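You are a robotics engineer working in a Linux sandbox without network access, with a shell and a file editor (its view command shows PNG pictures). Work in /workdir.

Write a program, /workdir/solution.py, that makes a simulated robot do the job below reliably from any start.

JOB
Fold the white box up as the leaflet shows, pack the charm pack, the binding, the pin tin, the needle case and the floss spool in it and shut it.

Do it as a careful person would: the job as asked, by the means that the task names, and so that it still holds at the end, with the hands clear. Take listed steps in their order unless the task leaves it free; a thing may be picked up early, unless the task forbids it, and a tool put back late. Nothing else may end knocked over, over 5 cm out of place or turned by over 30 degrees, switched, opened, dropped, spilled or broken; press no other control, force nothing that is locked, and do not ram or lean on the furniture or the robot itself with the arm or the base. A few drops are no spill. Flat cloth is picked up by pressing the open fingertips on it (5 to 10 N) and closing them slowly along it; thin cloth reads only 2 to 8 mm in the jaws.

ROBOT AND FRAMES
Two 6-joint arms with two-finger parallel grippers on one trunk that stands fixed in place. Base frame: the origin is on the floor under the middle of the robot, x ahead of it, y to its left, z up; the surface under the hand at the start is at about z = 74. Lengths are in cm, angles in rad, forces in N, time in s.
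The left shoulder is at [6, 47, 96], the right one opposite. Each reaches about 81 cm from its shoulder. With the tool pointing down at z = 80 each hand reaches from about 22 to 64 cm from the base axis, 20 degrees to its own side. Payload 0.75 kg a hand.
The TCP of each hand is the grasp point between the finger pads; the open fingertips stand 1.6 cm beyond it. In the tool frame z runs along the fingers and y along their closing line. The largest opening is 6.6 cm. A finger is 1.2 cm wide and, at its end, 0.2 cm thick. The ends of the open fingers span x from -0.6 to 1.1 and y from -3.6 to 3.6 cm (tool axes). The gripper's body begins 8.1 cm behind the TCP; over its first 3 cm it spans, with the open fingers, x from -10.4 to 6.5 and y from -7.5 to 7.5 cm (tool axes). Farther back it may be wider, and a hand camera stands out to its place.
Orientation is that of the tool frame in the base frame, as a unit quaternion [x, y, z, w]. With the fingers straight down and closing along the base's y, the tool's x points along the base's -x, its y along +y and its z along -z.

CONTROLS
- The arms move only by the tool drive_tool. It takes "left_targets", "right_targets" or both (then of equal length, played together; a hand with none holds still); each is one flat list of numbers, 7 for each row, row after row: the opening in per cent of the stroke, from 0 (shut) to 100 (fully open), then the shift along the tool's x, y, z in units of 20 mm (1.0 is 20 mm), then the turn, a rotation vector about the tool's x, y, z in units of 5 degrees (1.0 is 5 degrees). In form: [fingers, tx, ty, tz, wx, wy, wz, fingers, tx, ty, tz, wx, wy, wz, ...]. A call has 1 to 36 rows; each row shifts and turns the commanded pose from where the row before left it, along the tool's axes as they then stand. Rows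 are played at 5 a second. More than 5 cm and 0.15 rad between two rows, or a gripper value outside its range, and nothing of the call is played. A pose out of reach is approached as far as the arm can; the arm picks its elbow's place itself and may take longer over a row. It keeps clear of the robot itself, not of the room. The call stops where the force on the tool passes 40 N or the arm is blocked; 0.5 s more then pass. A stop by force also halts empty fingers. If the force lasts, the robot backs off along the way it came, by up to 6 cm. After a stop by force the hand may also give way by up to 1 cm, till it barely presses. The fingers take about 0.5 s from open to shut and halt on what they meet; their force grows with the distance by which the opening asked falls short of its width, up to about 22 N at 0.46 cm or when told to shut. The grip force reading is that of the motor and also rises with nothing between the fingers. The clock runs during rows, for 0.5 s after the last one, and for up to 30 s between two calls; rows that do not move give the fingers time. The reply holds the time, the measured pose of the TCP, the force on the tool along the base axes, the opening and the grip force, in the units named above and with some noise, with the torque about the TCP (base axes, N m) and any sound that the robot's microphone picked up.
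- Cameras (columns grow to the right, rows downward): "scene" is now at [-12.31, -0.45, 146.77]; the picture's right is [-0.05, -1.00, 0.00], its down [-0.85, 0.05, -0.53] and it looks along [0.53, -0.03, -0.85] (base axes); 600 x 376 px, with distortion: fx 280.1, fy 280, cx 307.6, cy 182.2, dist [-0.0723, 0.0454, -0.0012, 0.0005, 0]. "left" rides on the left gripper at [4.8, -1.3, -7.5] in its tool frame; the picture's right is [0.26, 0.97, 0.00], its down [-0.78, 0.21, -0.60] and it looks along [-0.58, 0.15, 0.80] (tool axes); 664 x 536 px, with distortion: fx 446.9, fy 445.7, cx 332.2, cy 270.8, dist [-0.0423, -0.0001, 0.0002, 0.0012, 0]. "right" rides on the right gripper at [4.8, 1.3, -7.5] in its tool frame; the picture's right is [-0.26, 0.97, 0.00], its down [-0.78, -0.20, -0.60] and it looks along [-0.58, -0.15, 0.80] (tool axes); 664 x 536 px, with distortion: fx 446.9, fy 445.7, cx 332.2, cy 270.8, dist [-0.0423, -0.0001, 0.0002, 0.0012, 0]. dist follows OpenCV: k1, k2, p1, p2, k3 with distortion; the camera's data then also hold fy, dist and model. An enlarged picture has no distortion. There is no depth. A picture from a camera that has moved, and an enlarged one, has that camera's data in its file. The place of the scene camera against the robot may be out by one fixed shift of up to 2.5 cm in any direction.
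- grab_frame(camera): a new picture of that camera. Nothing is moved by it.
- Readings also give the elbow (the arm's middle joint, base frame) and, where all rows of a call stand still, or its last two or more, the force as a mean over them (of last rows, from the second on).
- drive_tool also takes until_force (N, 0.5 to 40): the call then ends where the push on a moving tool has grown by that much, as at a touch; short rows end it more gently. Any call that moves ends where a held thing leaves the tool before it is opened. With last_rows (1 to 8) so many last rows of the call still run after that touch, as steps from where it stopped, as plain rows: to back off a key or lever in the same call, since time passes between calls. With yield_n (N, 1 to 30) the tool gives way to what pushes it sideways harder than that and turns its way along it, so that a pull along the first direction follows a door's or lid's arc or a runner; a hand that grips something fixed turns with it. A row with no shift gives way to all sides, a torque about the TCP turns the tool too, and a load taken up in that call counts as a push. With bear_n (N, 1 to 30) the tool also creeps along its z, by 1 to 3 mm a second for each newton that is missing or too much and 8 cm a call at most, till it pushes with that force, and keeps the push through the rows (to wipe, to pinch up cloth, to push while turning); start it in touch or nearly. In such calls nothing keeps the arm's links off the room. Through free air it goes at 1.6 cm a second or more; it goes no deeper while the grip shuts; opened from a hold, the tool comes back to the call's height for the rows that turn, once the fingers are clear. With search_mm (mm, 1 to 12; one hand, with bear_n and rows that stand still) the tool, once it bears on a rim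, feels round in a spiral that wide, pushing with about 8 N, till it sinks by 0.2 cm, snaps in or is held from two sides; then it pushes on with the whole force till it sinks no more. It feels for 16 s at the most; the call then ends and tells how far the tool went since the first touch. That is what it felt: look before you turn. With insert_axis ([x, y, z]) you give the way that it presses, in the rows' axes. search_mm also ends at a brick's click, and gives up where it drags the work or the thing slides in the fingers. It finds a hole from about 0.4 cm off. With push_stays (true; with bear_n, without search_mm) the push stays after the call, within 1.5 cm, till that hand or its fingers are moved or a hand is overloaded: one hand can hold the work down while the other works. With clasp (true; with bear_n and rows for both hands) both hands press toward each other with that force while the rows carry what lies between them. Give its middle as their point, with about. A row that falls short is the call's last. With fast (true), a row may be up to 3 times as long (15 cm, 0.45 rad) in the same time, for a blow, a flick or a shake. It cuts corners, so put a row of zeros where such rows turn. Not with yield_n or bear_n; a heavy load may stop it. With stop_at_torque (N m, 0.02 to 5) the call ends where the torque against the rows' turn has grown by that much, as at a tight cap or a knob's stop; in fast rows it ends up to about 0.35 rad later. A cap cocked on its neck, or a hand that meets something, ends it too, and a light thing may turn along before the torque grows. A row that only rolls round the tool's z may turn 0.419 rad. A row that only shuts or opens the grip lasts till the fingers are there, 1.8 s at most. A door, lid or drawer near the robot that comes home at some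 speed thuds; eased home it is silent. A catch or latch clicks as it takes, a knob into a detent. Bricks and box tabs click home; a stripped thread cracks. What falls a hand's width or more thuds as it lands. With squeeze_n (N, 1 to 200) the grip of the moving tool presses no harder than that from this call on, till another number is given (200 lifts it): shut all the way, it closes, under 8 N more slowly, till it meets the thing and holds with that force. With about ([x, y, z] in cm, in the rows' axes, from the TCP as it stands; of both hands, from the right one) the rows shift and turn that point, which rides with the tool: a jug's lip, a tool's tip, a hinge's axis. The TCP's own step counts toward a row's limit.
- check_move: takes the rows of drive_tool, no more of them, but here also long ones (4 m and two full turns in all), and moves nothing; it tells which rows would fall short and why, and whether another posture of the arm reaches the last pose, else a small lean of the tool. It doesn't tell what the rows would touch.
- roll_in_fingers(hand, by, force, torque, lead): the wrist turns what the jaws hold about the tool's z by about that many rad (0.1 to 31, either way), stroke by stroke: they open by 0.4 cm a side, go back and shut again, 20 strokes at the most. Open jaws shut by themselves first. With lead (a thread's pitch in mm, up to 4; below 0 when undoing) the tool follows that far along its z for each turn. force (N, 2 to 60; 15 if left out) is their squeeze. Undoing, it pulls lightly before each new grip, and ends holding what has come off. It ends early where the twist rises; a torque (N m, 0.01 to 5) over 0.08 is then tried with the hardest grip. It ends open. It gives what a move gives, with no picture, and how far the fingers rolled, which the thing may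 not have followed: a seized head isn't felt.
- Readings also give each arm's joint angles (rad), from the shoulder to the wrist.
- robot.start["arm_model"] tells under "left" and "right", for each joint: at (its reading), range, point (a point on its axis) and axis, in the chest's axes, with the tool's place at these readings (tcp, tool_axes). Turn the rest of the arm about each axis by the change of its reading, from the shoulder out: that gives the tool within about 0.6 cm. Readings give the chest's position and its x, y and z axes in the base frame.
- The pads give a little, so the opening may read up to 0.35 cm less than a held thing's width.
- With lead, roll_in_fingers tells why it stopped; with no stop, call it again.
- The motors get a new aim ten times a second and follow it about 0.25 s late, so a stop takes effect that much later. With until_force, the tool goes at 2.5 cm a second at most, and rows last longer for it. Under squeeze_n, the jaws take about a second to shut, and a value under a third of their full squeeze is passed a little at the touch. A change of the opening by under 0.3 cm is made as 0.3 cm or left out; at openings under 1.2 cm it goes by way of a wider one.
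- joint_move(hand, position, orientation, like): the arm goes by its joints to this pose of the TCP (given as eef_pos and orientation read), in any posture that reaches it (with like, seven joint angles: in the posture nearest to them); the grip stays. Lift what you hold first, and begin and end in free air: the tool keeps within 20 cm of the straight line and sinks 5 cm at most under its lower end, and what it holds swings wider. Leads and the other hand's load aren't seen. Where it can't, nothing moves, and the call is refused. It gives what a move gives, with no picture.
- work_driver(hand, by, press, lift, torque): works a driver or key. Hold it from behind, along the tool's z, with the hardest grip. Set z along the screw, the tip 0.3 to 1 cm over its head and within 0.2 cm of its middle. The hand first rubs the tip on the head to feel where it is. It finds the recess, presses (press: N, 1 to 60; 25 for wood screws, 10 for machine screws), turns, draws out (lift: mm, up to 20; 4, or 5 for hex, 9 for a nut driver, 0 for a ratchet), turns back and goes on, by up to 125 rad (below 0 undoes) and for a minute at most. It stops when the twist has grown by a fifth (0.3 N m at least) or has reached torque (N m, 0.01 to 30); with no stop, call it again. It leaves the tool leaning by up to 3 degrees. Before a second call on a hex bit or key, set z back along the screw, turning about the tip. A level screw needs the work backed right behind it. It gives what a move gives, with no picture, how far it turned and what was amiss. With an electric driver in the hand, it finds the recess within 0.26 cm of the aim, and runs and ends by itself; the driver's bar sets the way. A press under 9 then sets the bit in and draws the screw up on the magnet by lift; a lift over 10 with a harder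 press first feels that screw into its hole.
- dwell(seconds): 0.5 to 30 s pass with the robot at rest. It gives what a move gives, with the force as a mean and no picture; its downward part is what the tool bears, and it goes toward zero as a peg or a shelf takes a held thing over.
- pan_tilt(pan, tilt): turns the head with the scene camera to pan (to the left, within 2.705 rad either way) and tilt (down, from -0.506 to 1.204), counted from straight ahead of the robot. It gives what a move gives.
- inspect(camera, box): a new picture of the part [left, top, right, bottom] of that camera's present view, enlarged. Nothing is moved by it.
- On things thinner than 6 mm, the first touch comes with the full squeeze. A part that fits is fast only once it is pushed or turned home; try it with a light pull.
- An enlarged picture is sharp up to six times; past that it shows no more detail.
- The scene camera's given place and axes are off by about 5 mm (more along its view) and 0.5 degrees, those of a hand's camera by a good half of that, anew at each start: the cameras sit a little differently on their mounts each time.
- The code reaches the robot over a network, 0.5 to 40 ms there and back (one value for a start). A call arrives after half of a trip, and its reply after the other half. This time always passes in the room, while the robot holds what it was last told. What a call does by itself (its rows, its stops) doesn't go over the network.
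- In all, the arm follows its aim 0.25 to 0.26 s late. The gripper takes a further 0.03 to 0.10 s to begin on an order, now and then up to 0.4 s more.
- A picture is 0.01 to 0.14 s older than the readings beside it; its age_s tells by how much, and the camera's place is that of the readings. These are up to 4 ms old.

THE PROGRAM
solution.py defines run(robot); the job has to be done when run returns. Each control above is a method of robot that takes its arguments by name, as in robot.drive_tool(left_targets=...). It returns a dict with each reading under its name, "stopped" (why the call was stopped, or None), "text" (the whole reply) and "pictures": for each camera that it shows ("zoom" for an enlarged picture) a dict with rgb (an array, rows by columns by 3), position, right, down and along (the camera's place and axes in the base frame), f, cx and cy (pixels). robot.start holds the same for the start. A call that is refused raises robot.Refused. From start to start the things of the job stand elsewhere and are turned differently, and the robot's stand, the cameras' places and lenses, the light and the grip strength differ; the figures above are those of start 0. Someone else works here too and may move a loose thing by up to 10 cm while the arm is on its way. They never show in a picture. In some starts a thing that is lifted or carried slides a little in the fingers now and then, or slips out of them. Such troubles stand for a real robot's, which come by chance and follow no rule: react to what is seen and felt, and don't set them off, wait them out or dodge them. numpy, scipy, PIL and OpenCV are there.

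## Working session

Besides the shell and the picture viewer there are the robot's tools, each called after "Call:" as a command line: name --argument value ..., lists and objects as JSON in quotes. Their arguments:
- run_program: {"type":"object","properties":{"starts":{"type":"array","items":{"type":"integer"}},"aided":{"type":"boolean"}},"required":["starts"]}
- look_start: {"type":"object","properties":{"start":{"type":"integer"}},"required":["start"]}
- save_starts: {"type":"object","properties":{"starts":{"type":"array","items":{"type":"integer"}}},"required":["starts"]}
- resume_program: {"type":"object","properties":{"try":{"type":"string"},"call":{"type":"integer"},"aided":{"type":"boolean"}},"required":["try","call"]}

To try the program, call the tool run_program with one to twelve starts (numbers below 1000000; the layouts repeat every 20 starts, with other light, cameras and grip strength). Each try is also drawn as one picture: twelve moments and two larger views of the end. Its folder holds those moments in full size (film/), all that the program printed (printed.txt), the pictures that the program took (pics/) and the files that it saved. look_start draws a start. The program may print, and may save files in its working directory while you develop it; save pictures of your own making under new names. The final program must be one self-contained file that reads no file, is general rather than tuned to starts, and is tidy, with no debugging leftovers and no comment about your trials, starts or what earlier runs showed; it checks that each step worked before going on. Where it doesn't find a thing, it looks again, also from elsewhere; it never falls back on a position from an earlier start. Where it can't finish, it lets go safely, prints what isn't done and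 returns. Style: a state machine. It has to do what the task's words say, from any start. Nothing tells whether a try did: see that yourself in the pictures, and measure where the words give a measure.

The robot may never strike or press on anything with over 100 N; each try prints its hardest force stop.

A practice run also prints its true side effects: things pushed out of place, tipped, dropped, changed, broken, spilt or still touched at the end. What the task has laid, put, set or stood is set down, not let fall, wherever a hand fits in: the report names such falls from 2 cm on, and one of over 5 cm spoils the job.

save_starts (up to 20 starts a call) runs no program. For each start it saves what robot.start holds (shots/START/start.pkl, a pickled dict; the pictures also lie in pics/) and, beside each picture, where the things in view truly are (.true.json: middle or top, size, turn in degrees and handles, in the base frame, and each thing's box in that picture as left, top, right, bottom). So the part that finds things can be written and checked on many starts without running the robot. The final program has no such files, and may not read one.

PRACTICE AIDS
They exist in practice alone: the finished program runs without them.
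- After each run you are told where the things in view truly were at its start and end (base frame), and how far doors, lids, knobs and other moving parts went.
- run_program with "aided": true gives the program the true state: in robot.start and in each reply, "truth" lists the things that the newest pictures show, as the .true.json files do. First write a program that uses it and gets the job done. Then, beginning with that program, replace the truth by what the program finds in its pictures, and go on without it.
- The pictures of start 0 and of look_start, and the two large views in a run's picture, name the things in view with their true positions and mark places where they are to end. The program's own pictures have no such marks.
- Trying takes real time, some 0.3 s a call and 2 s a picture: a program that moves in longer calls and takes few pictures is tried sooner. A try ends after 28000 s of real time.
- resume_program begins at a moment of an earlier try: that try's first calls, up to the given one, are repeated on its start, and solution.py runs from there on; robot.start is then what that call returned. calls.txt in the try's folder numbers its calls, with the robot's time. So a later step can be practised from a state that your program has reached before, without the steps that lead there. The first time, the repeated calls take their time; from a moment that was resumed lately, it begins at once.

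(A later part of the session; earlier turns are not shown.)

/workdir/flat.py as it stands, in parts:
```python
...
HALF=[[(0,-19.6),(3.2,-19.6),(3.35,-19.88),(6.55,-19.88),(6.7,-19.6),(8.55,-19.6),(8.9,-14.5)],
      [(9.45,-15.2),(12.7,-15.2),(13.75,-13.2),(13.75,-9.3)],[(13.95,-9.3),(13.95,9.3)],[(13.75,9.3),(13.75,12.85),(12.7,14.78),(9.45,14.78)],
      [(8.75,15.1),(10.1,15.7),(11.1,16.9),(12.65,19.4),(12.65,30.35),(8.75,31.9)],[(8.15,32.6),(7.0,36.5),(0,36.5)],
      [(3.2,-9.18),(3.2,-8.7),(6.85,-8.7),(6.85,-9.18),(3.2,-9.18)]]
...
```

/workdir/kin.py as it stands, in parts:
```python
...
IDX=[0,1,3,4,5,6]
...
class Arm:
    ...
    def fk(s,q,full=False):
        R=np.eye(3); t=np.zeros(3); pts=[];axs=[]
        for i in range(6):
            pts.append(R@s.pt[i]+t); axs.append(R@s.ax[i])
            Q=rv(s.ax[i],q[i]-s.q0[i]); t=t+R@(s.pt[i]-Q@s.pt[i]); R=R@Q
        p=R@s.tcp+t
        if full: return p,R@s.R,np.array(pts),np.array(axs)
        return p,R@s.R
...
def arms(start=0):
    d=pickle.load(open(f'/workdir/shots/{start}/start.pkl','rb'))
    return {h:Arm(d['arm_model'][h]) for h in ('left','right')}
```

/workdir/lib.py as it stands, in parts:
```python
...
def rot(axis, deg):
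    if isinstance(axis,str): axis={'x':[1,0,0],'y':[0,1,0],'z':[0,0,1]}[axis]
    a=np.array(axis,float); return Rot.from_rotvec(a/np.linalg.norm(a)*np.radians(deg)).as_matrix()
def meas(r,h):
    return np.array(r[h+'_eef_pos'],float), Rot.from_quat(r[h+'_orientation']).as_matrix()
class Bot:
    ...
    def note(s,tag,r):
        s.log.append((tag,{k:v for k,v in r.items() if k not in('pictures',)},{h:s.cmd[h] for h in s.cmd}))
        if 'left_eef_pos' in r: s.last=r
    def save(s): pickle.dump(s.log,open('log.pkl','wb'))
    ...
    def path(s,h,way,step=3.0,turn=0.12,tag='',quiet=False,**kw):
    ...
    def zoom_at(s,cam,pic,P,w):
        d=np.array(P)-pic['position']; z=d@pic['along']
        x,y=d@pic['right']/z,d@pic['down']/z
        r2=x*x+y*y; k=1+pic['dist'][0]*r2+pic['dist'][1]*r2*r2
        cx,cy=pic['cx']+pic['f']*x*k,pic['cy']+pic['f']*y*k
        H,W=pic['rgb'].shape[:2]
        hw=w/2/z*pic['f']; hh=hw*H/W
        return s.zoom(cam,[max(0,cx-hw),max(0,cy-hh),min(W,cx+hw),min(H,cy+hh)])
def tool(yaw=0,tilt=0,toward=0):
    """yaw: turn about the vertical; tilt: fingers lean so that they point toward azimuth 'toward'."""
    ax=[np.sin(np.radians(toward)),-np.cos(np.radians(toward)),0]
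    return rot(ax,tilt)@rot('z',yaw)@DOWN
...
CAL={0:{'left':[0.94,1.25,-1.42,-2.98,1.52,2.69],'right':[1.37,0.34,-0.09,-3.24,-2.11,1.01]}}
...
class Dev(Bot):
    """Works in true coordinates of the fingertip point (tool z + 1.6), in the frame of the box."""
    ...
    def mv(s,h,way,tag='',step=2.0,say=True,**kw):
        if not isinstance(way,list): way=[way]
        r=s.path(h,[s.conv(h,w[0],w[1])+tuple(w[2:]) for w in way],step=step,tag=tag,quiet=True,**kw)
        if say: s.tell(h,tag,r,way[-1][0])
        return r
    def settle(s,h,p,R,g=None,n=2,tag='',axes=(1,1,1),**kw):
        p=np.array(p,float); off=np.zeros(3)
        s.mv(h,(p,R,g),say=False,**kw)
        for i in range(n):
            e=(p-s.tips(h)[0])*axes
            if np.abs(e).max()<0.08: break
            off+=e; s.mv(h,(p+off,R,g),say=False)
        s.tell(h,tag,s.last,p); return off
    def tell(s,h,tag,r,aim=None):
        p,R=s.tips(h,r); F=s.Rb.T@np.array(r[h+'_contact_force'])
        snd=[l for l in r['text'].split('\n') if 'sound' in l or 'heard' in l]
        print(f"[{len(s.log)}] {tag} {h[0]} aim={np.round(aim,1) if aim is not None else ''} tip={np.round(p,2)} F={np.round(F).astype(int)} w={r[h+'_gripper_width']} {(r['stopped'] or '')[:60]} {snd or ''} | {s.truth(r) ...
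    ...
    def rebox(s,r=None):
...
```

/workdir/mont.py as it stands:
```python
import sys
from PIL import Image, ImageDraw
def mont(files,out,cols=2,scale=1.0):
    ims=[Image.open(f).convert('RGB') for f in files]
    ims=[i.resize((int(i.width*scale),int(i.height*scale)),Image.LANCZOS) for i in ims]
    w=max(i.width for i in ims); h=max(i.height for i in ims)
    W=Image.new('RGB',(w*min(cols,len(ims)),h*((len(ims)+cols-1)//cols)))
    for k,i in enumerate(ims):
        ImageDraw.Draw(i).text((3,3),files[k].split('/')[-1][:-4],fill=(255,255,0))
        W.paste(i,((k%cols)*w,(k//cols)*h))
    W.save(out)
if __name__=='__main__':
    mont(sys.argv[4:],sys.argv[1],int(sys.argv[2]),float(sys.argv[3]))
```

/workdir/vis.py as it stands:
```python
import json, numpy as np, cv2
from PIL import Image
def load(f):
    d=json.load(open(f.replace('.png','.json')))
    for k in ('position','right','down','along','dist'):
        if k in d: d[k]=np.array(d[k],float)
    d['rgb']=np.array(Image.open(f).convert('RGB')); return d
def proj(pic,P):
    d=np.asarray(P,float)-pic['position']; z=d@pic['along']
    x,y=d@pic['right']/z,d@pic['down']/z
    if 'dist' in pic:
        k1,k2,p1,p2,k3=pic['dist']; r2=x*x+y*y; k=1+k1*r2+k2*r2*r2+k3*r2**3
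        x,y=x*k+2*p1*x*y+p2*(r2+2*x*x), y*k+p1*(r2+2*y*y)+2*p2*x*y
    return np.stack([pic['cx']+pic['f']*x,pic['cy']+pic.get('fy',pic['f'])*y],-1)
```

```bash
cd /workdir; p=runs/005_start0/pics; ls $p | grep png | tr '\n' ' '; python3 mont.py v/a.png 3 0.9 $p/*right.png $p/*zoom.png; python3 -c "
import pickle,numpy as np
np.set_printoptions(precision=2,suppress=True)
for l in pickle.load(open('runs/005_start0/log.pkl','rb'))[10:18]:
    print(l[0],l[1]['left_joint angles'],l[1]['left_eef_pos'],l[2]['left'][0])
print(l[1]['text'])
"
```

```text
000_left.png 000_right.png 000_scene.png 003_right.png 006_right.png 010_scene.png 024_zoom.png 025_left.png 031_zoom.png 032_left.png 035_zoom.png  [-0.682, -0.386, 0.0, 2.009, 0.021, 1.531, -0.686] [24.85, 61.75, 104.47] [ 25.  62. 105.]
press [-0.682, -0.386, 0.0, 2.009, 0.021, 1.531, -0.686] [24.85, 61.77, 104.48] [ 25.  62. 105.]
 [0.92, -0.246, 0.0, 2.438, -0.333, 0.721, 2.604] [26.25, 27.49, 90.24] [26.4  27.16 90.29]
 [0.906, 0.112, 0.0, 2.527, -0.75, 0.321, 3.067] [27.19, 26.97, 80.07] [26.9  27.44 77.11]
 [0.897, 0.134, 0.0, 2.527, -0.754, 0.311, 3.07] [27.13, 27.23, 79.4] [26.58 28.02 74.14]
 [0.888, 0.147, 0.0, 2.527, -0.763, 0.295, 3.068] [27.22, 27.29, 79.07] [26.4  28.33 71.86]
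down [0.885, 0.051, 0.0, 2.496, -0.503, 0.403, 2.796] [27.25, 27.04, 81.78] [26.85 27.53 75.14]
push [0.827, 0.068, 0.0, 2.438, -0.452, 0.405, 2.691] [29.53, 26.52, 82.42] [29.08 27.21 75.37]
t: 32.5
left_eef_pos: [29.53, 26.52, 82.42]
left_orientation: [-0.661, 0.733, -0.131, 0.088]
left_contact_force: [-4.4, 3.2, -0.2]
left_moment: [-0.09, -0.02, 0.04]
left_gripper_width: 0.0
left_finger_force: 18.1
left_joint angles: [0.827, 0.068, 0.0, 2.438, -0.452, 0.405, 2.691]
left_elbow: [11.39, 41.1, 125.5]
right_eef_pos: [43.89, 13.85, 75.95]
right_orientation: [-0.589, 0.689, 0.17, 0.386]
right_contact_force: [-4.3, -3.6, 8.4]
right_moment: [-0.01, 0.01, -0.02]
right_gripper_width: 0.0
right_finger_force: 16.9
right_joint angles: [0.984, 1.159, 0.0, 0.888, 0.44, 0.251, -0.812]
right_elbow: [22.5, -22.1, 102.6]
left joints allow a turn about the tool's z of: [5.76, -0.349]
chest position: [0.0, 0.01, 95.99]
chest axes: [[1.0, 0.0, 0.0001], [0.0, 1.0, 0.0], [-0.0001, 0.0, 1.0]]
head pan, tilt: [-0.054, 1.012]
```

View /workdir/v/a.png

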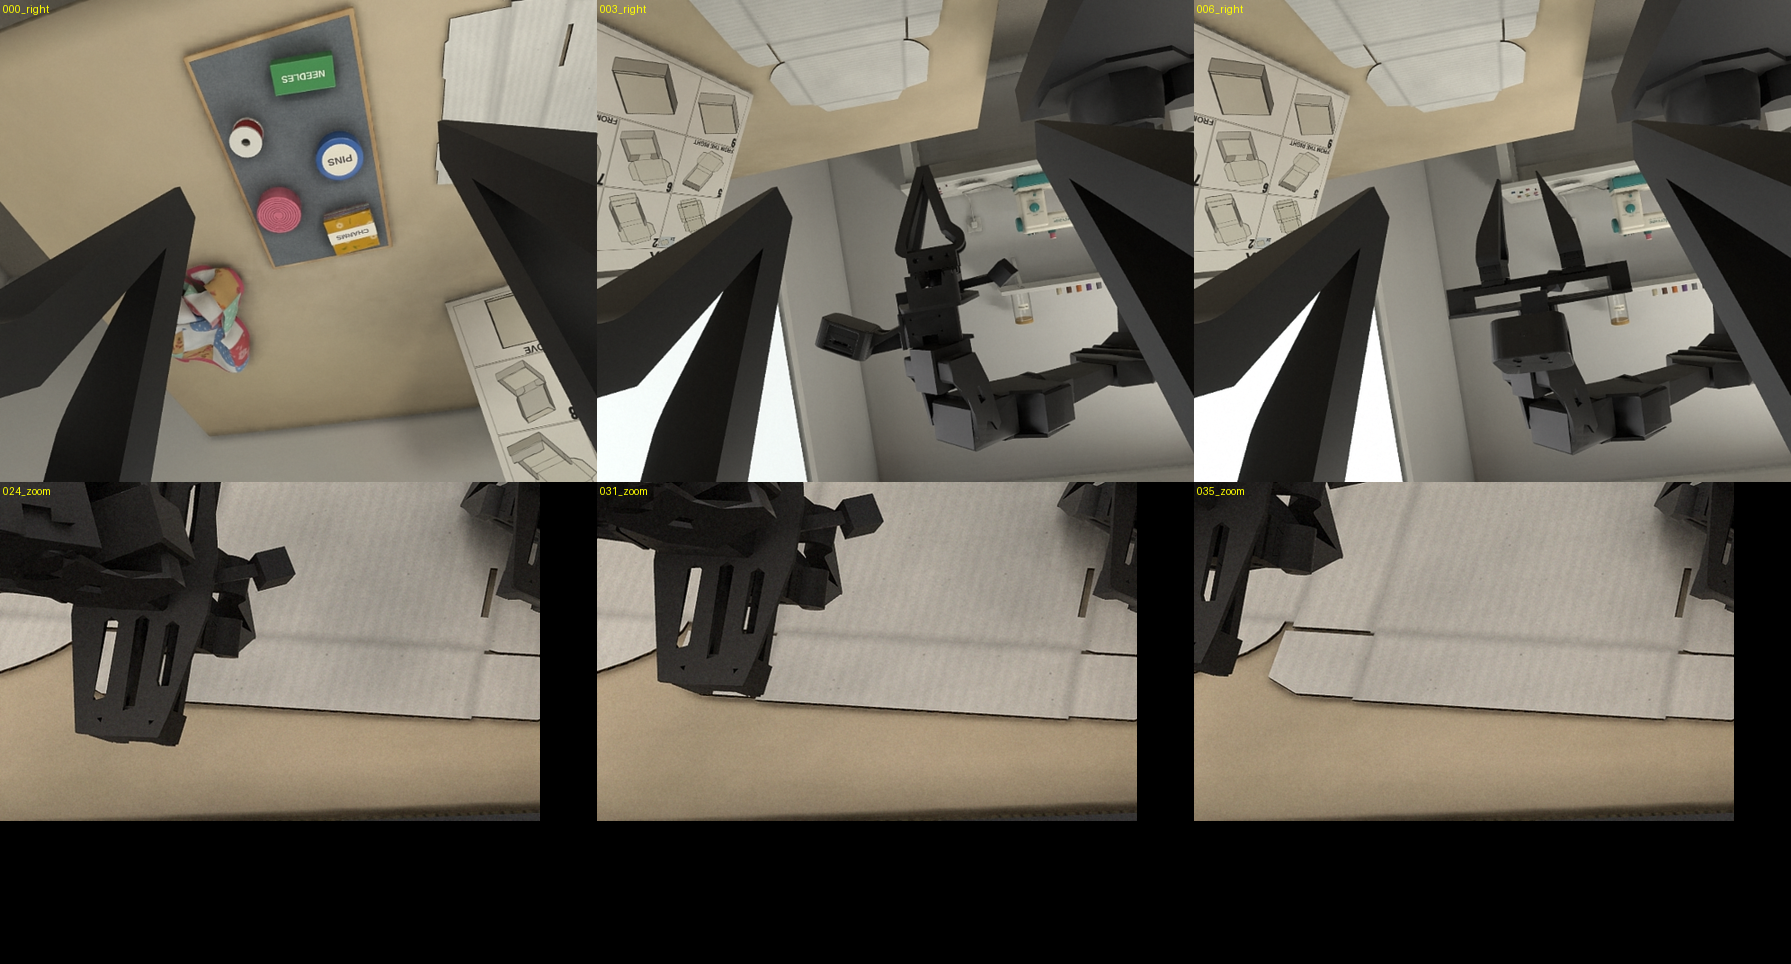

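```bash
cd /workdir; cat > t.py <<'EOF'
from vis import *
from lib import *
from kin import *
A=arms(0); log=pickle.load(open('runs/005_start0/log.pkl','rb'))
def true(h,r):
    p,R=meas(r,h); q=np.array(r[h+'_joint angles'])[IDX]; p0,R0=A[h].fk(q); p1,R1=A[h].fk(q+np.radians(CAL[0][h])); return p,R,p+p1-p0,R1@R0.T@R
ims=[]
for f,k,ax,off in (('003_right',1,0,-1.9),('006_right',3,1,0)):
    pic=load(f'runs/005_start0/pics/{f}.png'); r=log[k][1]
    p,R,pt,Rt=true('right',r); D=Rt@R.T
    pic['position']=pt+D@(pic['position']-p)
    for n in ('right','down','along'): pic[n]=D@pic[n]
    _,_,pl,Rl=true('left',r)
    res=0.035; a=np.arange(-13,13,res); z=np.arange(-22,4,res)
    P=pl+a[None,:,None]*Rl[:,ax]+z[:,None,None]*Rl[:,2]+off*Rl[:,1-ax]
    q=proj(pic,P).astype(np.float32); im=cv2.remap(pic['rgb'],q[...,0],q[...,1],cv2.INTER_CUBIC)
    im=(255*(im/255.)**0.55).astype(np.uint8)
    for t in range(-12,13,2):
        x=int((t+13)/res); im[::4,x]=(255,0,0); cv2.putText(im,str(t),(x,12),0,0.4,(255,255,0))
    for t in range(-20,4,2):
        y=int((t+22)/res); im[y,::4]=(255,0,0); cv2.putText(im,str(t),(2,y),0,0.4,(255,255,0))
    ims.append(im); print(Rl.T@(pic['position']-pl))
Image.fromarray(np.hstack(ims)).save('v/a.png')
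EOF
python3 t.py
```

```text
[  2.37876748 -34.32048611  -7.69362046]
[-34.2389835   -3.02539426  -7.39659226]
```

View /workdir/v/a.png

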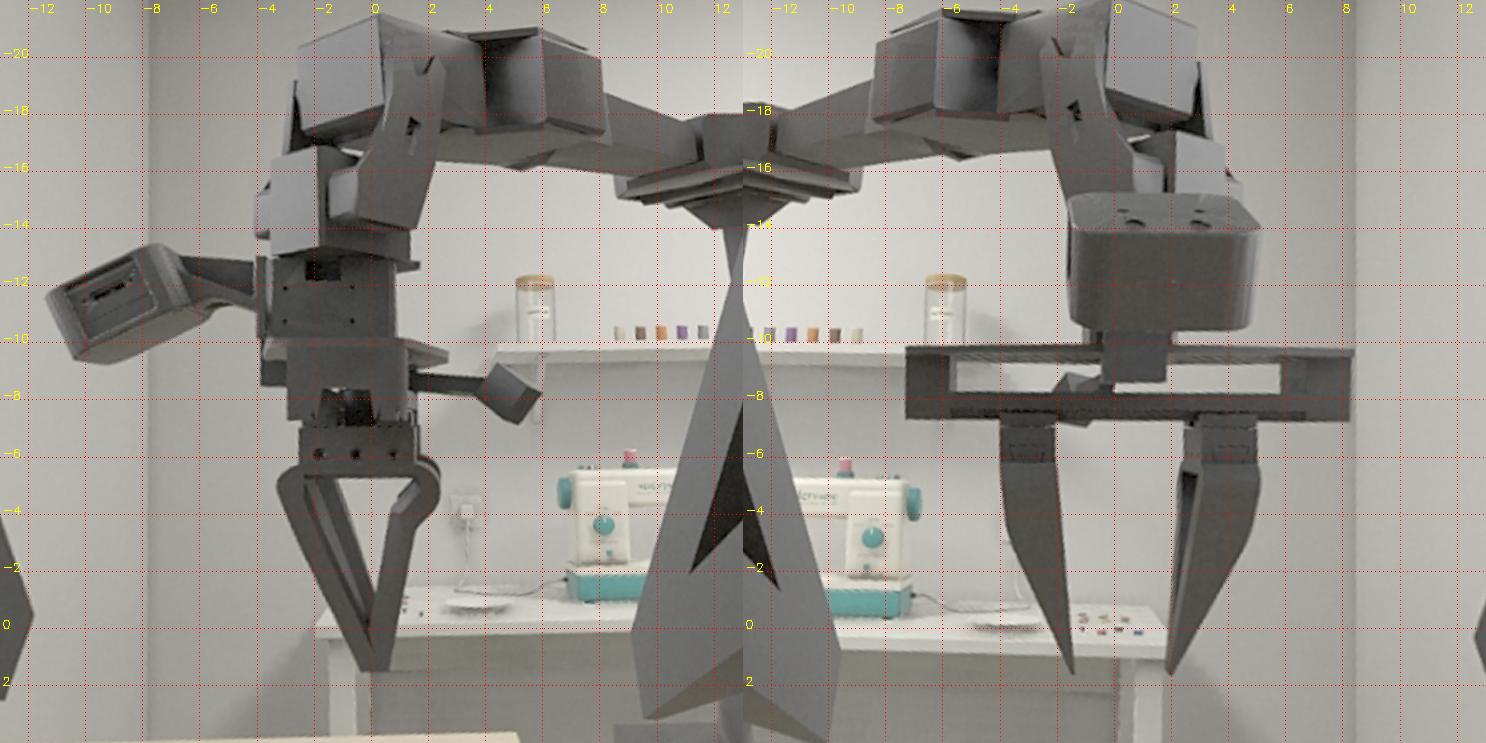

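```bash
cd /workdir; cat > solution.py <<'EOF'
import sys; sys.path.insert(0,'/workdir')
from lib import *
np.set_printoptions(suppress=True)
def run(robot):
    b=Dev(robot); sc=robot.start['pictures']['scene']
    RL=tool(-90)
    b.mv('left',((-16,5,15),RL,0),say=False,step=3)
    RH=tool(90,48,70)
    b.mv('right',((1,-8,10),RH,0),say=False,step=3)
    b.settle('right',(1,-8,3),RH,0,tag='over')
    b.mv('right',((1,-8,-0.5),RH),step=0.5,tag='press')
    off=b.settle('left',(-15.5,3,1.5),RL,tag='over')
    b.mv('left',((-15.5,3,-0.5),RL),step=0.5,tag='down')
    b.mv('left',((-13.3,3,-0.3),RL),step=0.4,tag='push'); 
    b.pic('left')
    for a in (10,20,30,45):
        r=4.1; b.mv('left',((-9.15-r*np.cos(np.radians(a)),3,r*np.sin(np.radians(a))),RL),step=0.3,tag=f'arc{a}')
    b.zoom_at('scene',sc,(30,24,77),30); b.pic('left')
    b.mv('left',((-17,3,3),RL),step=1,tag='back')
    b.mv('left',((-17,3,13),RL),step=3,tag='back')
    b.zoom_at('scene',sc,(30,24,77),30)
    b.save()
EOF
```

```text
(no output)
```

Call:
run_program --starts '[0]' --aided true

```text
start 0: the program ran to its end; ended at 25 s after 20 calls; force stops 0; side effects: kit box is still touched; picture: runs/006_start0/film.png
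truly, at the start (base frame, cm): white box middle [43.1, 22.2, 74.1], turned -6.0 degrees; charm pack middle [52.4, -8.8, 75.7], turned -86.0 degrees; white box inside top [43.1, 22.4, 74.3], turned -6.0 degrees; binding middle [47.4, -16.4, 75.9], turned -90.0 degrees; pin tin middle [42.4, -8.4, 75.7], turned -90.0 degrees; needle case middle [33.4, -10.0, 75.6], turned -96.0 degrees; floss spool middle [37.9, -16.9, 76.0], turned -90.0 degrees; white box left side middle [31.6, 23.5, 74.1], turned to 0.0 degrees (shut 90.0, open 0.0); white box front wall middle [41.8, 10.2, 74.1], turned to -0.0 degrees (shut 90.0, open 0.0); white box wall top middle [41.5, 7.5, 74.1], turned to -0.0 degrees (shut 90.0, open 0.0); white box left front ear middle [30.3, 11.3, 74.1], turned to -0.0 degrees (shut 90.0, open 0.0); white box back wall middle [44.5, 34.2, 74.1], turned to -0.0 degrees (shut 90.0, open 0.0); white box right side middle [54.6, 20.9, 74.1], turned to 0.0 degrees (shut 90.0, open 0.0); white box inner wall middle [41.2, 4.8, 74.1], turned to 0.0 degrees (shut 90.0, open 0.0); white box left back ear middle [33.0, 35.4, 74.1], turned to 0.0 degrees (shut 90.0, open 0.0); white box right front ear middle [53.2, 8.8, 74.1], turned to -0.0 degrees (shut 90.0, open 0.0)
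truly, at the end (base frame, cm): white box middle [43.3, 22.2, 74.1], turned -7.0 degrees; charm pack middle [52.4, -8.8, 75.7], turned -86.0 degrees; white box inside top [43.4, 22.4, 74.3], turned -7.0 degrees; binding middle [47.4, -16.4, 75.9], turned -90.0 degrees; pin tin middle [42.4, -8.4, 75.7], turned -90.0 degrees; needle case middle [33.4, -10.0, 75.6], turned -96.0 degrees; floss spool middle [37.9, -16.9, 76.0], turned -90.0 degrees; white box front wall middle [41.9, 10.2, 74.2], turned to 0.0 degrees (shut 90.0, open 0.0); white box wall top middle [41.6, 7.5, 74.2], turned to -0.0 degrees (shut 90.0, open 0.0); white box inner wall middle [41.2, 4.8, 74.2], turned to -0.0 degrees (shut 90.0, open 0.0); white box right front ear middle [53.3, 8.7, 74.2], turned to 0.0 degrees (shut 90.0, open 0.0); white box left front ear middle [30.4, 11.4, 74.2], turned to 0.0 degrees (shut 90.0, open 0.0); white box right side middle [54.8, 20.8, 74.1], turned to 0.0 degrees (shut 90.0, open 0.0); white box left side middle [31.9, 23.6, 74.2], turned to 0.2 degrees (shut 90.0, open 0.0); white box left back ear middle [33.3, 35.5, 74.2], turned to 0.0 degrees (shut 90.0, open 0.0); white box back wall middle [44.8, 34.2, 74.1], turned to 0.0 degrees (shut 90.0, open 0.0)
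truly, parts that move: white box left side turns from 90 (shut) to 0 (open) degrees: 0 at the start, 0 to 0.2 on the way, 0.2 at the end; white box front wall turns from 90 (shut) to 0 (open) degrees: -0 at the start, -0 to -0 on the way, 0 at the end; white box wall top turns from 90 (shut) to 0 (open) degrees: -0 at the start, -0 to -0 on the way, -0 at the end; white box left front ear turns from 90 (shut) to 0 (open) degrees: -0 at the start, -0 to -0 on the way, 0 at the end; white box back wall turns from 90 (shut) to 0 (open) degrees: -0 at the start, -0 to -0 on the way, 0 at the end; white box right side turns from 90 (shut) to 0 (open) degrees: 0 at the start, 0 to 0 on the way, 0 at the end; white box inner wall turns from 90 (shut) to 0 (open) degrees: 0 at the start, 0 to 0 on the way, -0 at the end; white box left back ear turns from 90 (shut) to 0 (open) degrees: 0 at the start, 0 to 0 on the way, 0 at the end
[4] over r aim=[ 1. -8.  3.] tip=[ 1.07 -7.94  3.03] F=[ -8 -11   5] w=0.0   | 
[5] press r aim=[ 1.  -8.  -0.5] tip=[ 1.4  -7.54  0.99] F=[-5 -7 10] w=0.0   | 
[8] over l aim=[-15.5   3.    1.5] tip=[-15.57   3.07   1.32] F=[ 2 -1  1] w=0.0   | 
[9] down l aim=[-15.5   3.   -0.5] tip=[-15.5    2.93  -0.26] F=[-5  4  7] w=0.0   | 
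[10] push l aim=[-13.3   3.   -0.3] tip=[-13.66   2.87  -0.16] F=[-9  3  4] w=0.0   | box[0.2 0.  0.1] yaw-1 tilt0 
[12] arc10 l aim=[-13.2   3.    0.7] tip=[-13.52   3.04   0.34] F=[-2  0 -5] w=0.0   | box[0.2 0.  0.1] yaw-1 tilt0 
[13] arc20 l aim=[-13.    3.    1.4] tip=[-13.3    2.95   1.04] F=[ 0 -1 -5] w=0.0   | box[0.2 0.  0.1] yaw-1 tilt0 
[14] arc30 l aim=[-12.7   3.    2. ] tip=[-13.12   3.03   1.66] F=[-1  0 -5] w=0.0   | box[0.2 0.  0.1] yaw-1 tilt0 
[15] arc45 l aim=[-12.    3.    2.9] tip=[-12.4    3.04   2.55] F=[-2 -1 -6] w=0.0   | box[0.2 0.  0.1] yaw-1 tilt0 
[18] back l aim=[-17   3   3] tip=[-16.64   3.02   2.91] F=[ 5 -2 -4] w=0.0   | box[0.2 0.  0.1] yaw-1 tilt0 
[19] back l aim=[-17   3  13] tip=[-17.15   3.34  12.52] F=[ 1  2 -5] w=0.0   | box[0.2 0.  0.1] yaw-1 tilt0
```

```bash
cd /workdir; cat > solution.py <<'EOF'
import sys; sys.path.insert(0,'/workdir')
from lib import *
np.set_printoptions(suppress=True)
def run(robot):
    b=Dev(robot); sc=robot.start['pictures']['scene']
    RL=tool(-90); v=0
    b.mv('left',((-11.2,v,15),RL,100),say=False,step=3)
    b.mv('right',((0,-30,25),tool(0)),say=False,step=3)
    off=b.settle('left',(-11.2,v,1.5),RL,tag='over')*[1,1,0]
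    b.mv('left',(off+(-11.2,v,-0.8),RL),step=0.5,tag='down')
    b.pic('left')
    b.mv('left',(off+(-11.2,v,-0.8),RL,88),tag='close')
    b.pic('left')
    for a in (5,10,15,20,25):
        R=rot('y',a)@RL; p=np.array([-8.3,v,-0.8])+rot('y',a)@[-2.9,0,0]
        b.mv('left',(off+p,R,88 if a<12 else 83),step=0.3,turn=0.03,tag=f'roll{a}')
    b.pic('left'); b.zoom_at('scene',sc,(30,24,77),30)
    b.mv('left',(off+p,R,100),tag='open')
    b.mv('left',(off+p+[-0.5,0,8],R,100),tag='up')
    b.zoom_at('scene',sc,(30,24,77),30)
    b.save()
EOF
```

```text
(no output)
```

Call:
run_program --starts '[0]' --aided true

```text
start 0: the program ran to its end; ended at 18 s after 19 calls; force stops 0; side effects: none; picture: runs/007_start0/film.png
truly, at the start (base frame, cm): white box middle [43.1, 22.2, 74.1], turned -6.0 degrees; charm pack middle [52.4, -8.8, 75.7], turned -86.0 degrees; white box inside top [43.1, 22.4, 74.3], turned -6.0 degrees; binding middle [47.4, -16.4, 75.9], turned -90.0 degrees; pin tin middle [42.4, -8.4, 75.7], turned -90.0 degrees; needle case middle [33.4, -10.0, 75.6], turned -96.0 degrees; floss spool middle [37.9, -16.9, 76.0], turned -90.0 degrees; white box left side middle [31.6, 23.5, 74.1], turned to 0.0 degrees (shut 90.0, open 0.0); white box front wall middle [41.8, 10.2, 74.1], turned to -0.0 degrees (shut 90.0, open 0.0); white box wall top middle [41.5, 7.5, 74.1], turned to -0.0 degrees (shut 90.0, open 0.0); white box left front ear middle [30.3, 11.3, 74.1], turned to -0.0 degrees (shut 90.0, open 0.0); white box back wall middle [44.5, 34.2, 74.1], turned to -0.0 degrees (shut 90.0, open 0.0); white box right side middle [54.6, 20.9, 74.1], turned to 0.0 degrees (shut 90.0, open 0.0); white box inner wall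 middle [41.2, 4.8, 74.1], turned to 0.0 degrees (shut 90.0, open 0.0); white box left back ear middle [33.0, 35.4, 74.1], turned to 0.0 degrees (shut 90.0, open 0.0); white box right front ear middle [53.2, 8.8, 74.1], turned to -0.0 degrees (shut 90.0, open 0.0)
truly, at the end (base frame, cm): white box middle [43.0, 22.1, 74.1], turned -6.0 degrees; charm pack middle [52.4, -8.8, 75.7], turned -86.0 degrees; white box inside top [43.0, 22.3, 74.3], turned -6.0 degrees; binding middle [47.4, -16.4, 75.9], turned -90.0 degrees; pin tin middle [42.4, -8.4, 75.7], turned -90.0 degrees; needle case middle [33.4, -10.0, 75.6], turned -96.0 degrees; floss spool middle [37.9, -16.9, 76.0], turned -90.0 degrees; white box left side middle [31.5, 23.4, 74.2], turned to 0.1 degrees (shut 90.0, open 0.0); white box left back ear middle [32.8, 35.4, 74.2], turned to 0.1 degrees (shut 90.0, open 0.0); white box left front ear middle [30.1, 11.3, 74.2], turned to 0.0 degrees (shut 90.0, open 0.0); white box back wall middle [44.3, 34.1, 74.2], turned to 0.0 degrees (shut 90.0, open 0.0); white box front wall middle [41.6, 10.1, 74.2], turned to 0.1 degrees (shut 90.0, open 0.0); white box wall top middle [41.3, 7.4, 74.2], turned to -0.0 degrees (shut 90.0, open 0.0); white box inner wall middle [41.0, 4.7, 74.2], turned to -0.0 degrees (shut 90.0, open 0.0); white box right side middle [54.4, 20.8, 74.2], turned to 0.0 degrees (shut 90.0, open 0.0); white box left lid wing middle [35.1, 47.1, 74.2], turned to 0.0 degrees (shut 90.0, open 0.0)
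truly, parts that move: white box left side turns from 90 (shut) to 0 (open) degrees: 0 at the start, 0 to 0.1 on the way, 0.1 at the end; white box front wall turns from 90 (shut) to 0 (open) degrees: -0 at the start, -0 to 0.1 on the way, 0.1 at the end; white box wall top turns from 90 (shut) to 0 (open) degrees: -0 at the start, -0 to -0 on the way, -0 at the end; white box left front ear turns from 90 (shut) to 0 (open) degrees: -0 at the start, -0 to -0 on the way, 0 at the end; white box back wall turns from 90 (shut) to 0 (open) degrees: -0 at the start, -0 to 0.1 on the way, 0 at the end; white box right side turns from 90 (shut) to 0 (open) degrees: 0 at the start, 0 to 0 on the way, 0 at the end; white box inner wall turns from 90 (shut) to 0 (open) degrees: 0 at the start, 0 to 0 on the way, -0 at the end; white box left back ear turns from 90 (shut) to 0 (open) degrees: 0 at the start, 0 to 0.1 on the way, 0.1 at the end
[5] over l aim=[-11.2   0.    1.5] tip=[-11.23   0.     1.39] F=[2 0 3] w=6.6   | 
[6] down l aim=[-11.8   0.2  -0.8] tip=[-11.36   0.12  -0.05] F=[-4  5 14] w=6.53   | 
[8] close l aim=[-11.8   0.2  -0.8] tip=[-11.12   0.04  -0.08] F=[-1  2 12] w=5.81   | box[-0.1 -0.   0.1] yaw-1 tilt0 
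[10] roll5 l aim=[-11.8   0.2  -0.5] tip=[-11.17   0.08   0.16] F=[-4  3 10] w=5.84   | box[-0.1 -0.   0.1] yaw-1 tilt0 
[11] roll10 l aim=[-11.8   0.2  -0.3] tip=[-11.12   0.03   0.4 ] F=[-4  3 11] w=5.81   | box[-0.1 -0.   0.1] yaw-1 tilt0 
[12] roll15 l aim=[-11.7   0.2  -0. ] tip=[-10.99   0.05   0.65] F=[-3  2  8] w=5.51   | box[-0.2 -0.1  0.1] yaw-1 tilt0 
[13] roll20 l aim=[-11.6   0.2   0.2] tip=[-10.96   0.04   0.86] F=[-4  3  8] w=5.51   | box[-0.2 -0.1  0.1] yaw-1 tilt0 
[14] roll25 l aim=[-11.5   0.2   0.4] tip=[-10.85   0.04   1.1 ] F=[-2  2  8] w=5.51   | box[-0.2 -0.1  0.1] yaw-1 tilt0 
[17] open l aim=[-11.5   0.2   0.4] tip=[-11.17   0.05   1.31] F=[-4  4 15] w=6.4   | 
[18] up l aim=[-12.    0.2   8.4] tip=[-11.88   0.23   8.09] F=[ 6 -2 -4] w=6.6   |
```

```bash
cd /workdir; p=runs/007_start0/pics; python3 mont.py v/a.png 2 0.9 $p/0[0-9][1-9]_left.png $p/0[1-9]0_left.png $p/*zoom.png 2>&1 | tail -1; ls $p | grep png | tr '\n' ' '; python3 mont.py v/a.png 2 0.9 $(ls $p/*_left.png | tail -3) $(ls $p/*zoom.png | head -1)
```

```text
000_left.png 000_right.png 000_scene.png 008_left.png 010_left.png 017_left.png 018_zoom.png 022_zoom.png 
```

View /workdir/v/a.png

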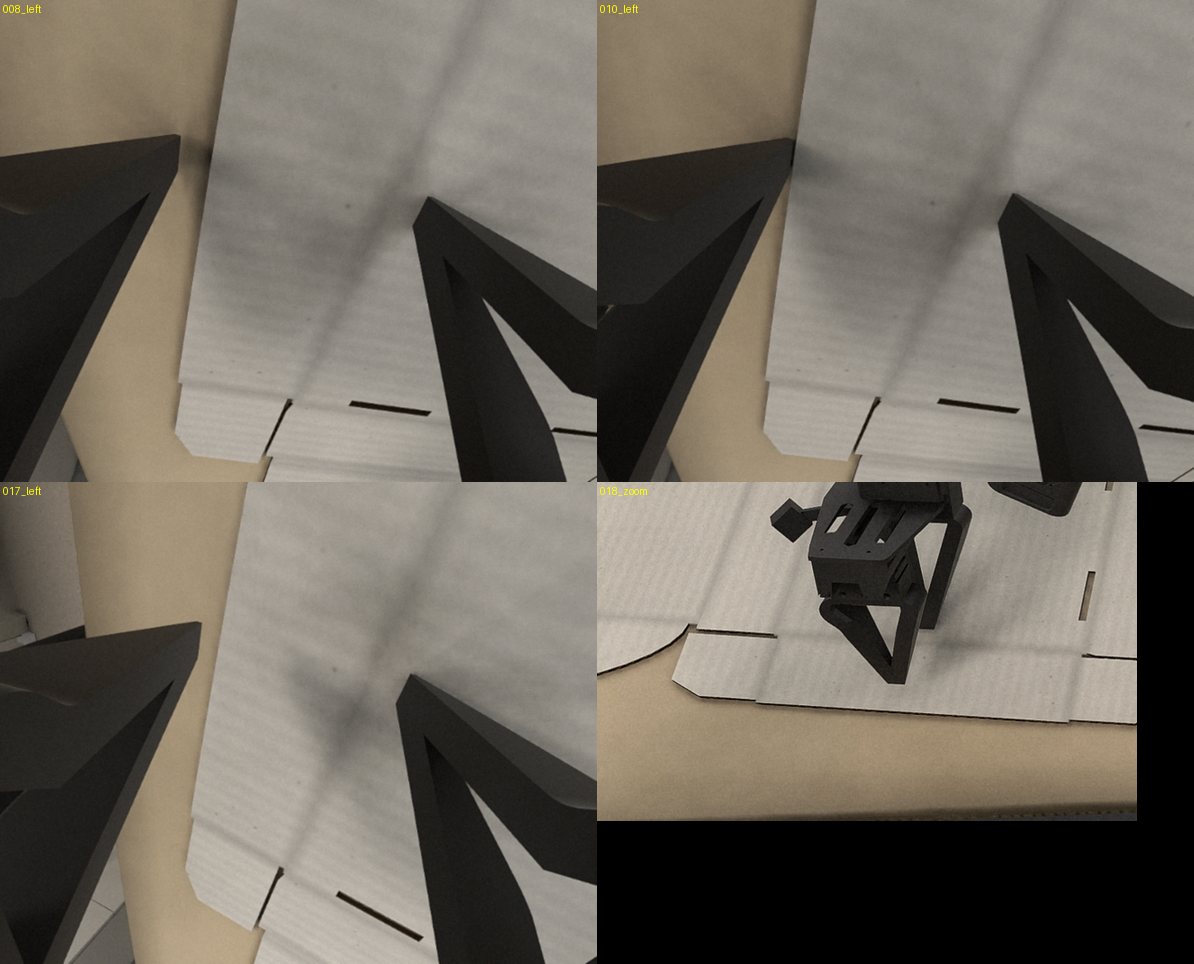

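```bash
cd /workdir; cat > solution.py <<'EOF'
import sys; sys.path.insert(0,'/workdir')
from lib import *
np.set_printoptions(suppress=True)
def run(robot):
    b=Dev(robot); sc=robot.start['pictures']['scene']
    RL=tool(-90); v=0
    b.mv('left',((-11.2,v,15),RL,100),say=False,step=3)
    b.mv('right',((0,-30,25),tool(0)),say=False,step=3)
    for a0,sq,v in ((-4,5,0),(-4,8,0)):
        print('---',a0,sq)
        R=rot('y',a0)@RL
        off=b.settle('left',(-11.0,v,1.5),R,100,tag='over')*[1,1,0]
        b.mv('left',(off+(-11.0,v,-1.0),R),step=0.5,tag='down')
        b.mv('left',[(off+(-11.0,v,-1.0),R,0)]*5,tag='close',squeeze_n=sq)
        w=b.last['left_gripper_width']
        b.pic('left')
        for a in (0,5,10,15,25):
            R=rot('y',a)@RL; p=np.array([-11+w/2,v,-0.8])+rot('y',a)@[-w/2,0,0]
            b.mv('left',(off+p,R,0),step=0.3,turn=0.03,tag=f'roll{a}')
        b.pic('left')
        b.mv('left',(off+p,R,100),tag='open',squeeze_n=200)
        b.mv('left',(off+p+[-0.5,0,8],R,100),tag='up')
        b.rebox()
        if b.ang['Ls']>3: break
    b.zoom_at('scene',sc,(30,24,77),30)
    b.save()
EOF
```

```text
(no output)
```

Call:
run_program --starts '[0]' --aided true

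```text
start 0: the program ran to its end; ended at 44 s after 30 calls; force stops 0; side effects: none; picture: runs/008_start0/film.png
truly, at the start (base frame, cm): white box middle [43.1, 22.2, 74.1], turned -6.0 degrees; charm pack middle [52.4, -8.8, 75.7], turned -86.0 degrees; white box inside top [43.1, 22.4, 74.3], turned -6.0 degrees; binding middle [47.4, -16.4, 75.9], turned -90.0 degrees; pin tin middle [42.4, -8.4, 75.7], turned -90.0 degrees; needle case middle [33.4, -10.0, 75.6], turned -96.0 degrees; floss spool middle [37.9, -16.9, 76.0], turned -90.0 degrees; white box left side middle [31.6, 23.5, 74.1], turned to 0.0 degrees (shut 90.0, open 0.0); white box front wall middle [41.8, 10.2, 74.1], turned to -0.0 degrees (shut 90.0, open 0.0); white box wall top middle [41.5, 7.5, 74.1], turned to -0.0 degrees (shut 90.0, open 0.0); white box left front ear middle [30.3, 11.3, 74.1], turned to -0.0 degrees (shut 90.0, open 0.0); white box back wall middle [44.5, 34.2, 74.1], turned to -0.0 degrees (shut 90.0, open 0.0); white box right side middle [54.6, 20.9, 74.1], turned to 0.0 degrees (shut 90.0, open 0.0); white box inner wall middle [41.2, 4.8, 74.1], turned to 0.0 degrees (shut 90.0, open 0.0); white box left back ear middle [33.0, 35.4, 74.1], turned to 0.0 degrees (shut 90.0, open 0.0); white box right front ear middle [53.2, 8.8, 74.1], turned to -0.0 degrees (shut 90.0, open 0.0)
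truly, at the end (base frame, cm): white box middle [44.3, 21.6, 74.2], turned -7.0 degrees; charm pack middle [52.4, -8.8, 75.7], turned -86.0 degrees; white box inside top [44.4, 21.8, 74.3], turned -7.0 degrees; binding middle [47.4, -16.4, 75.9], turned -90.0 degrees; pin tin middle [42.4, -8.4, 75.7], turned -90.0 degrees; needle case middle [33.4, -10.0, 75.6], turned -96.0 degrees; floss spool middle [37.9, -16.9, 76.0], turned -90.0 degrees; white box left side middle [32.9, 22.9, 74.4], turned to 7.1 degrees (shut 90.0, open 0.0); white box left back ear middle [34.3, 34.9, 74.5], turned to 0.5 degrees (shut 90.0, open 0.0); white box left front ear middle [31.5, 10.8, 74.5], turned to 0.3 degrees (shut 90.0, open 0.0); white box back wall middle [45.7, 33.6, 74.2], turned to -0.0 degrees (shut 90.0, open 0.0); white box front wall middle [43.0, 9.6, 74.2], turned to 0.3 degrees (shut 90.0, open 0.0); white box wall top middle [42.7, 6.9, 74.2], turned to -0.0 degrees (shut 90.0, open 0.0); white box inner wall middle [42.4, 4.2, 74.2], turned to -0.0 degrees (shut 90.0, open 0.0); white box right side middle [55.8, 20.3, 74.2], turned to 0.0 degrees (shut 90.0, open 0.0); white box left lid wing middle [36.5, 46.6, 74.2], turned to 0.0 degrees (shut 90.0, open 0.0)
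truly, parts that move: white box left side turns from 90 (shut) to 0 (open) degrees: 0 at the start, 0 to 27.6 on the way, 7.1 at the end; white box front wall turns from 90 (shut) to 0 (open) degrees: -0 at the start, -0 to 0.3 on the way, 0.3 at the end; white box wall top turns from 90 (shut) to 0 (open) degrees: -0 at the start, -0 to -0 on the way, -0 at the end; white box left front ear turns from 90 (shut) to 0 (open) degrees: -0 at the start, -0 to 0.3 on the way, 0.3 at the end; white box back wall turns from 90 (shut) to 0 (open) degrees: -0 at the start, -0 to 0.2 on the way, -0 at the end; white box right side turns from 90 (shut) to 0 (open) degrees: 0 at the start, 0 to 0 on the way, 0 at the end; white box inner wall turns from 90 (shut) to 0 (open) degrees: 0 at the start, 0 to 0 on the way, -0 at the end; white box left back ear turns from 90 (shut) to 0 (open) degrees: 0 at the start, 0 to 0.5 on the way, 0.5 at the end
--- -4 5
[4] over l aim=[-11.    0.    1.5] tip=[-10.98  -0.03   1.43] F=[2 0 3] w=6.6   | 
[5] down l aim=[-11.5   0.2  -1. ] tip=[-11.1    0.03  -0.06] F=[-3  3 21] w=6.6   | 
[6] close l aim=[-11.5   0.2  -1. ] tip=[-11.51   0.04  -0.09] F=[-5  3 26] w=5.78   | 
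[8] roll0 l aim=[-11.5   0.2  -0.8] tip=[-11.2   -0.01  -0.06] F=[-7  5 13] w=5.08   | Ls=1 
[9] roll5 l aim=[-11.5   0.2  -0.5] tip=[-11.2   -0.01   0.15] F=[-9  6 14] w=5.08   | Ls=7 
[10] roll10 l aim=[-11.5   0.2  -0.3] tip=[-11.    -0.01   0.33] F=[-3  2  8] w=4.55   | 
[11] roll15 l aim=[-11.4   0.2  -0.1] tip=[-11.06  -0.01   0.32] F=[-3  3  3] w=2.54   | box[-0.8 -0.1  0.1] yaw-1 tilt0 
[12] roll25 l aim=[-11.3   0.2   0.4] tip=[-11.19  -0.03   0.6 ] F=[-7  3  3] w=0.0   | box[-0.9 -0.2  0.1] yaw-1 tilt0 
[14] open l aim=[-11.3   0.2   0.4] tip=[-11.49  -0.23   1.3 ] F=[-11   4  17] w=6.27   | box[ 0.3 -0.3  0.1] yaw-1 tilt0 
[15] up l aim=[-11.8   0.2   8.4] tip=[-11.7    0.11   7.96] F=[ 5 -2 -5] w=6.57   | box[ 0.4 -0.3  0.1] yaw-1 tilt0 
box [43.4 21.9 74. ] -7.1
--- -4 8
[18] over l aim=[-11.    0.    1.5] tip=[-10.95   0.02   1.47] F=[ 7 -3 -4] w=6.57   | 
[19] down l aim=[-11.2  -0.   -1. ] tip=[-10.73  -0.21  -0.06] F=[-4  4 19] w=6.6   | 
[20] close l aim=[-11.2  -0.   -1. ] tip=[-11.6   -0.23  -0.18] F=[-10   4  28] w=4.82   | 
[22] roll0 l aim=[-11.2  -0.   -0.8] tip=[-11.15  -0.42  -0.06] F=[-9  3 15] w=4.55   | box[ 0.4 -0.1  0.1] yaw0 tilt0 Ls=3 
[23] roll5 l aim=[-11.2  -0.   -0.6] tip=[-11.13  -0.42   0.11] F=[-10   4  15] w=4.55   | box[ 0.4 -0.1  0.1] yaw0 tilt0 Ls=8 
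[24] roll10 l aim=[-11.2  -0.   -0.4] tip=[-11.08  -0.41   0.33] F=[-8  4 13] w=4.55   | box[ 0.4 -0.1  0.1] yaw0 tilt0 Ls=13 
[25] roll15 l aim=[-11.1  -0.   -0.2] tip=[-11.03  -0.42   0.52] F=[-8  4 12] w=4.55   | box[ 0.4 -0.1  0.1] yaw0 tilt0 Ls=17 
[26] roll25 l aim=[-11.   -0.    0.2] tip=[-10.89  -0.39   0.9 ] F=[-10   3  12] w=4.55   | box[ 0.4 -0.1  0.1] yaw0 tilt0 Ls=28 
[28] open l aim=[-11.   -0.    0.2] tip=[-11.15  -0.49   1.26] F=[-8  4 19] w=6.27   | box[ 0.8 -0.2  0.1] yaw0 tilt0 Ls=7 
[29] up l aim=[-11.5  -0.    8.2] tip=[-11.39  -0.08   7.66] F=[ 4 -2 -5] w=6.6   | box[ 0.9 -0.2  0.2] yaw0 tilt0 Ls=7 
box [44.3 21.6 74. ] -6.8
```

```bash
cd /workdir
cat >> lib.py <<'EOF'
def hand_on(H,out,phi,w,d=0.0,z=0.0,flip=1):
    """Pose of the tip centre when the inner fingertip is d inside hinge point H; out = outward unit vector; phi = inward lean."""
    out=np.array(out,float); up=np.array([0,0,1.]); a=np.radians(phi)
    y=out*np.cos(a)+up*np.sin(a); zt=out*np.sin(a)-up*np.cos(a)
    p=np.array(H,float)-d*out+z*up+y*w/2
    y=y*flip
    return p,np.array([np.cross(y,zt),y,zt]).T
EOF
cat > solution.py <<'EOF'
import sys; sys.path.insert(0,'/workdir')
from lib import *
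np.set_printoptions(suppress=True)
def run(robot):
    b=Dev(robot); sc=robot.start['pictures']['scene']
    b.mv('right',((0,-30,25),tool(0)),say=False,step=3)
    for name,s,flip in (('Ls',-1,-1),('Rs',1,1)):
        H=np.array([s*9.15,0,0]); out=(s,0,0)
        P=lambda phi,w,d=0,z=0:hand_on(H,out,phi,w,d,z,flip)
        b.mv('left',P(-3,6.6,0.8,12)+(100,),say=False,step=3)
        off=b.settle('left',*P(-3,6.6,0.8,1.5),100,tag='over')*[0.5,0.5,0]; H=H+off
        b.mv('left',P(-3,6.6,0.8,-0.8),step=0.5,tag='down')
        b.mv('left',[P(-3,w,0.8*(w-4.6)/2,-0.8)+(w/6.6*100,) for w in (6.2,5.8,5.4,5,4.6)]+[P(-3,4.6,0,-0.8)+(0,)]*3,tag='close',squeeze_n=8)
        b.pic('left')
        for a in (10,30,48):
            b.mv('left',[P(x,4.6,0,-0.6) for x in np.linspace(a-15,a,4)],turn=0.06,tag=f'roll{a}')
        b.mv('left',[P(48,w,0,-0.4)+(w/6.6*100,) for w in (5.0,5.4,5.8)],tag='open')
        b.mv('left',[P(x,5.8,0,-0.4) for x in np.linspace(48,0,8)],tag='back')
        th=np.radians(b.ang[name]); w=4.8*np.cos(th)
        b.mv('left',[P(0,x,0,-0.6)+(x/6.6*100,) for x in np.linspace(5.8,w-0.5,5)],tag='close')
        b.pic('left')
        for a,ww in ((15,w-0.7),(30,w-1.2),(45,w-2)):
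            b.mv('left',[P(x,ww,0,-0.6)+(ww/6.6*100,) for x in np.linspace(a-12,a,3)],turn=0.06,tag=f'roll{a}')
        b.mv('left',[P(x,ww,0,-0.6) for x in np.linspace(45,15,5)],tag='back')
        b.mv('left',[P(15,x,0,-0.6)+(x/6.6*100,) for x in np.linspace(ww,0.4,6)],tag='close')
        for a in (25,35):
            b.mv('left',P(a,0.4,0,-0.4),tag=f'roll{a}')
        b.mv('left',[P(a,x,0,-0.4)+(x/6.6*100,) for a,x in zip(np.linspace(35,10,5),np.linspace(0.8,3,5))],tag='open')
        b.mv('left',P(10,3,0.5,8),tag='up')
        r=robot.dwell(seconds=20); b.note('dwell',r); b.tell('left','dwell',r)
        b.pic('scene'); b.rebox(b.log[-1][1])
    b.mv('left',((-10,35,25),tool(0)),say=False,step=3)
    b.zoom_at('scene',sc,(43,20,76),50)
    b.save()
EOF
```

```text
(no output)
```

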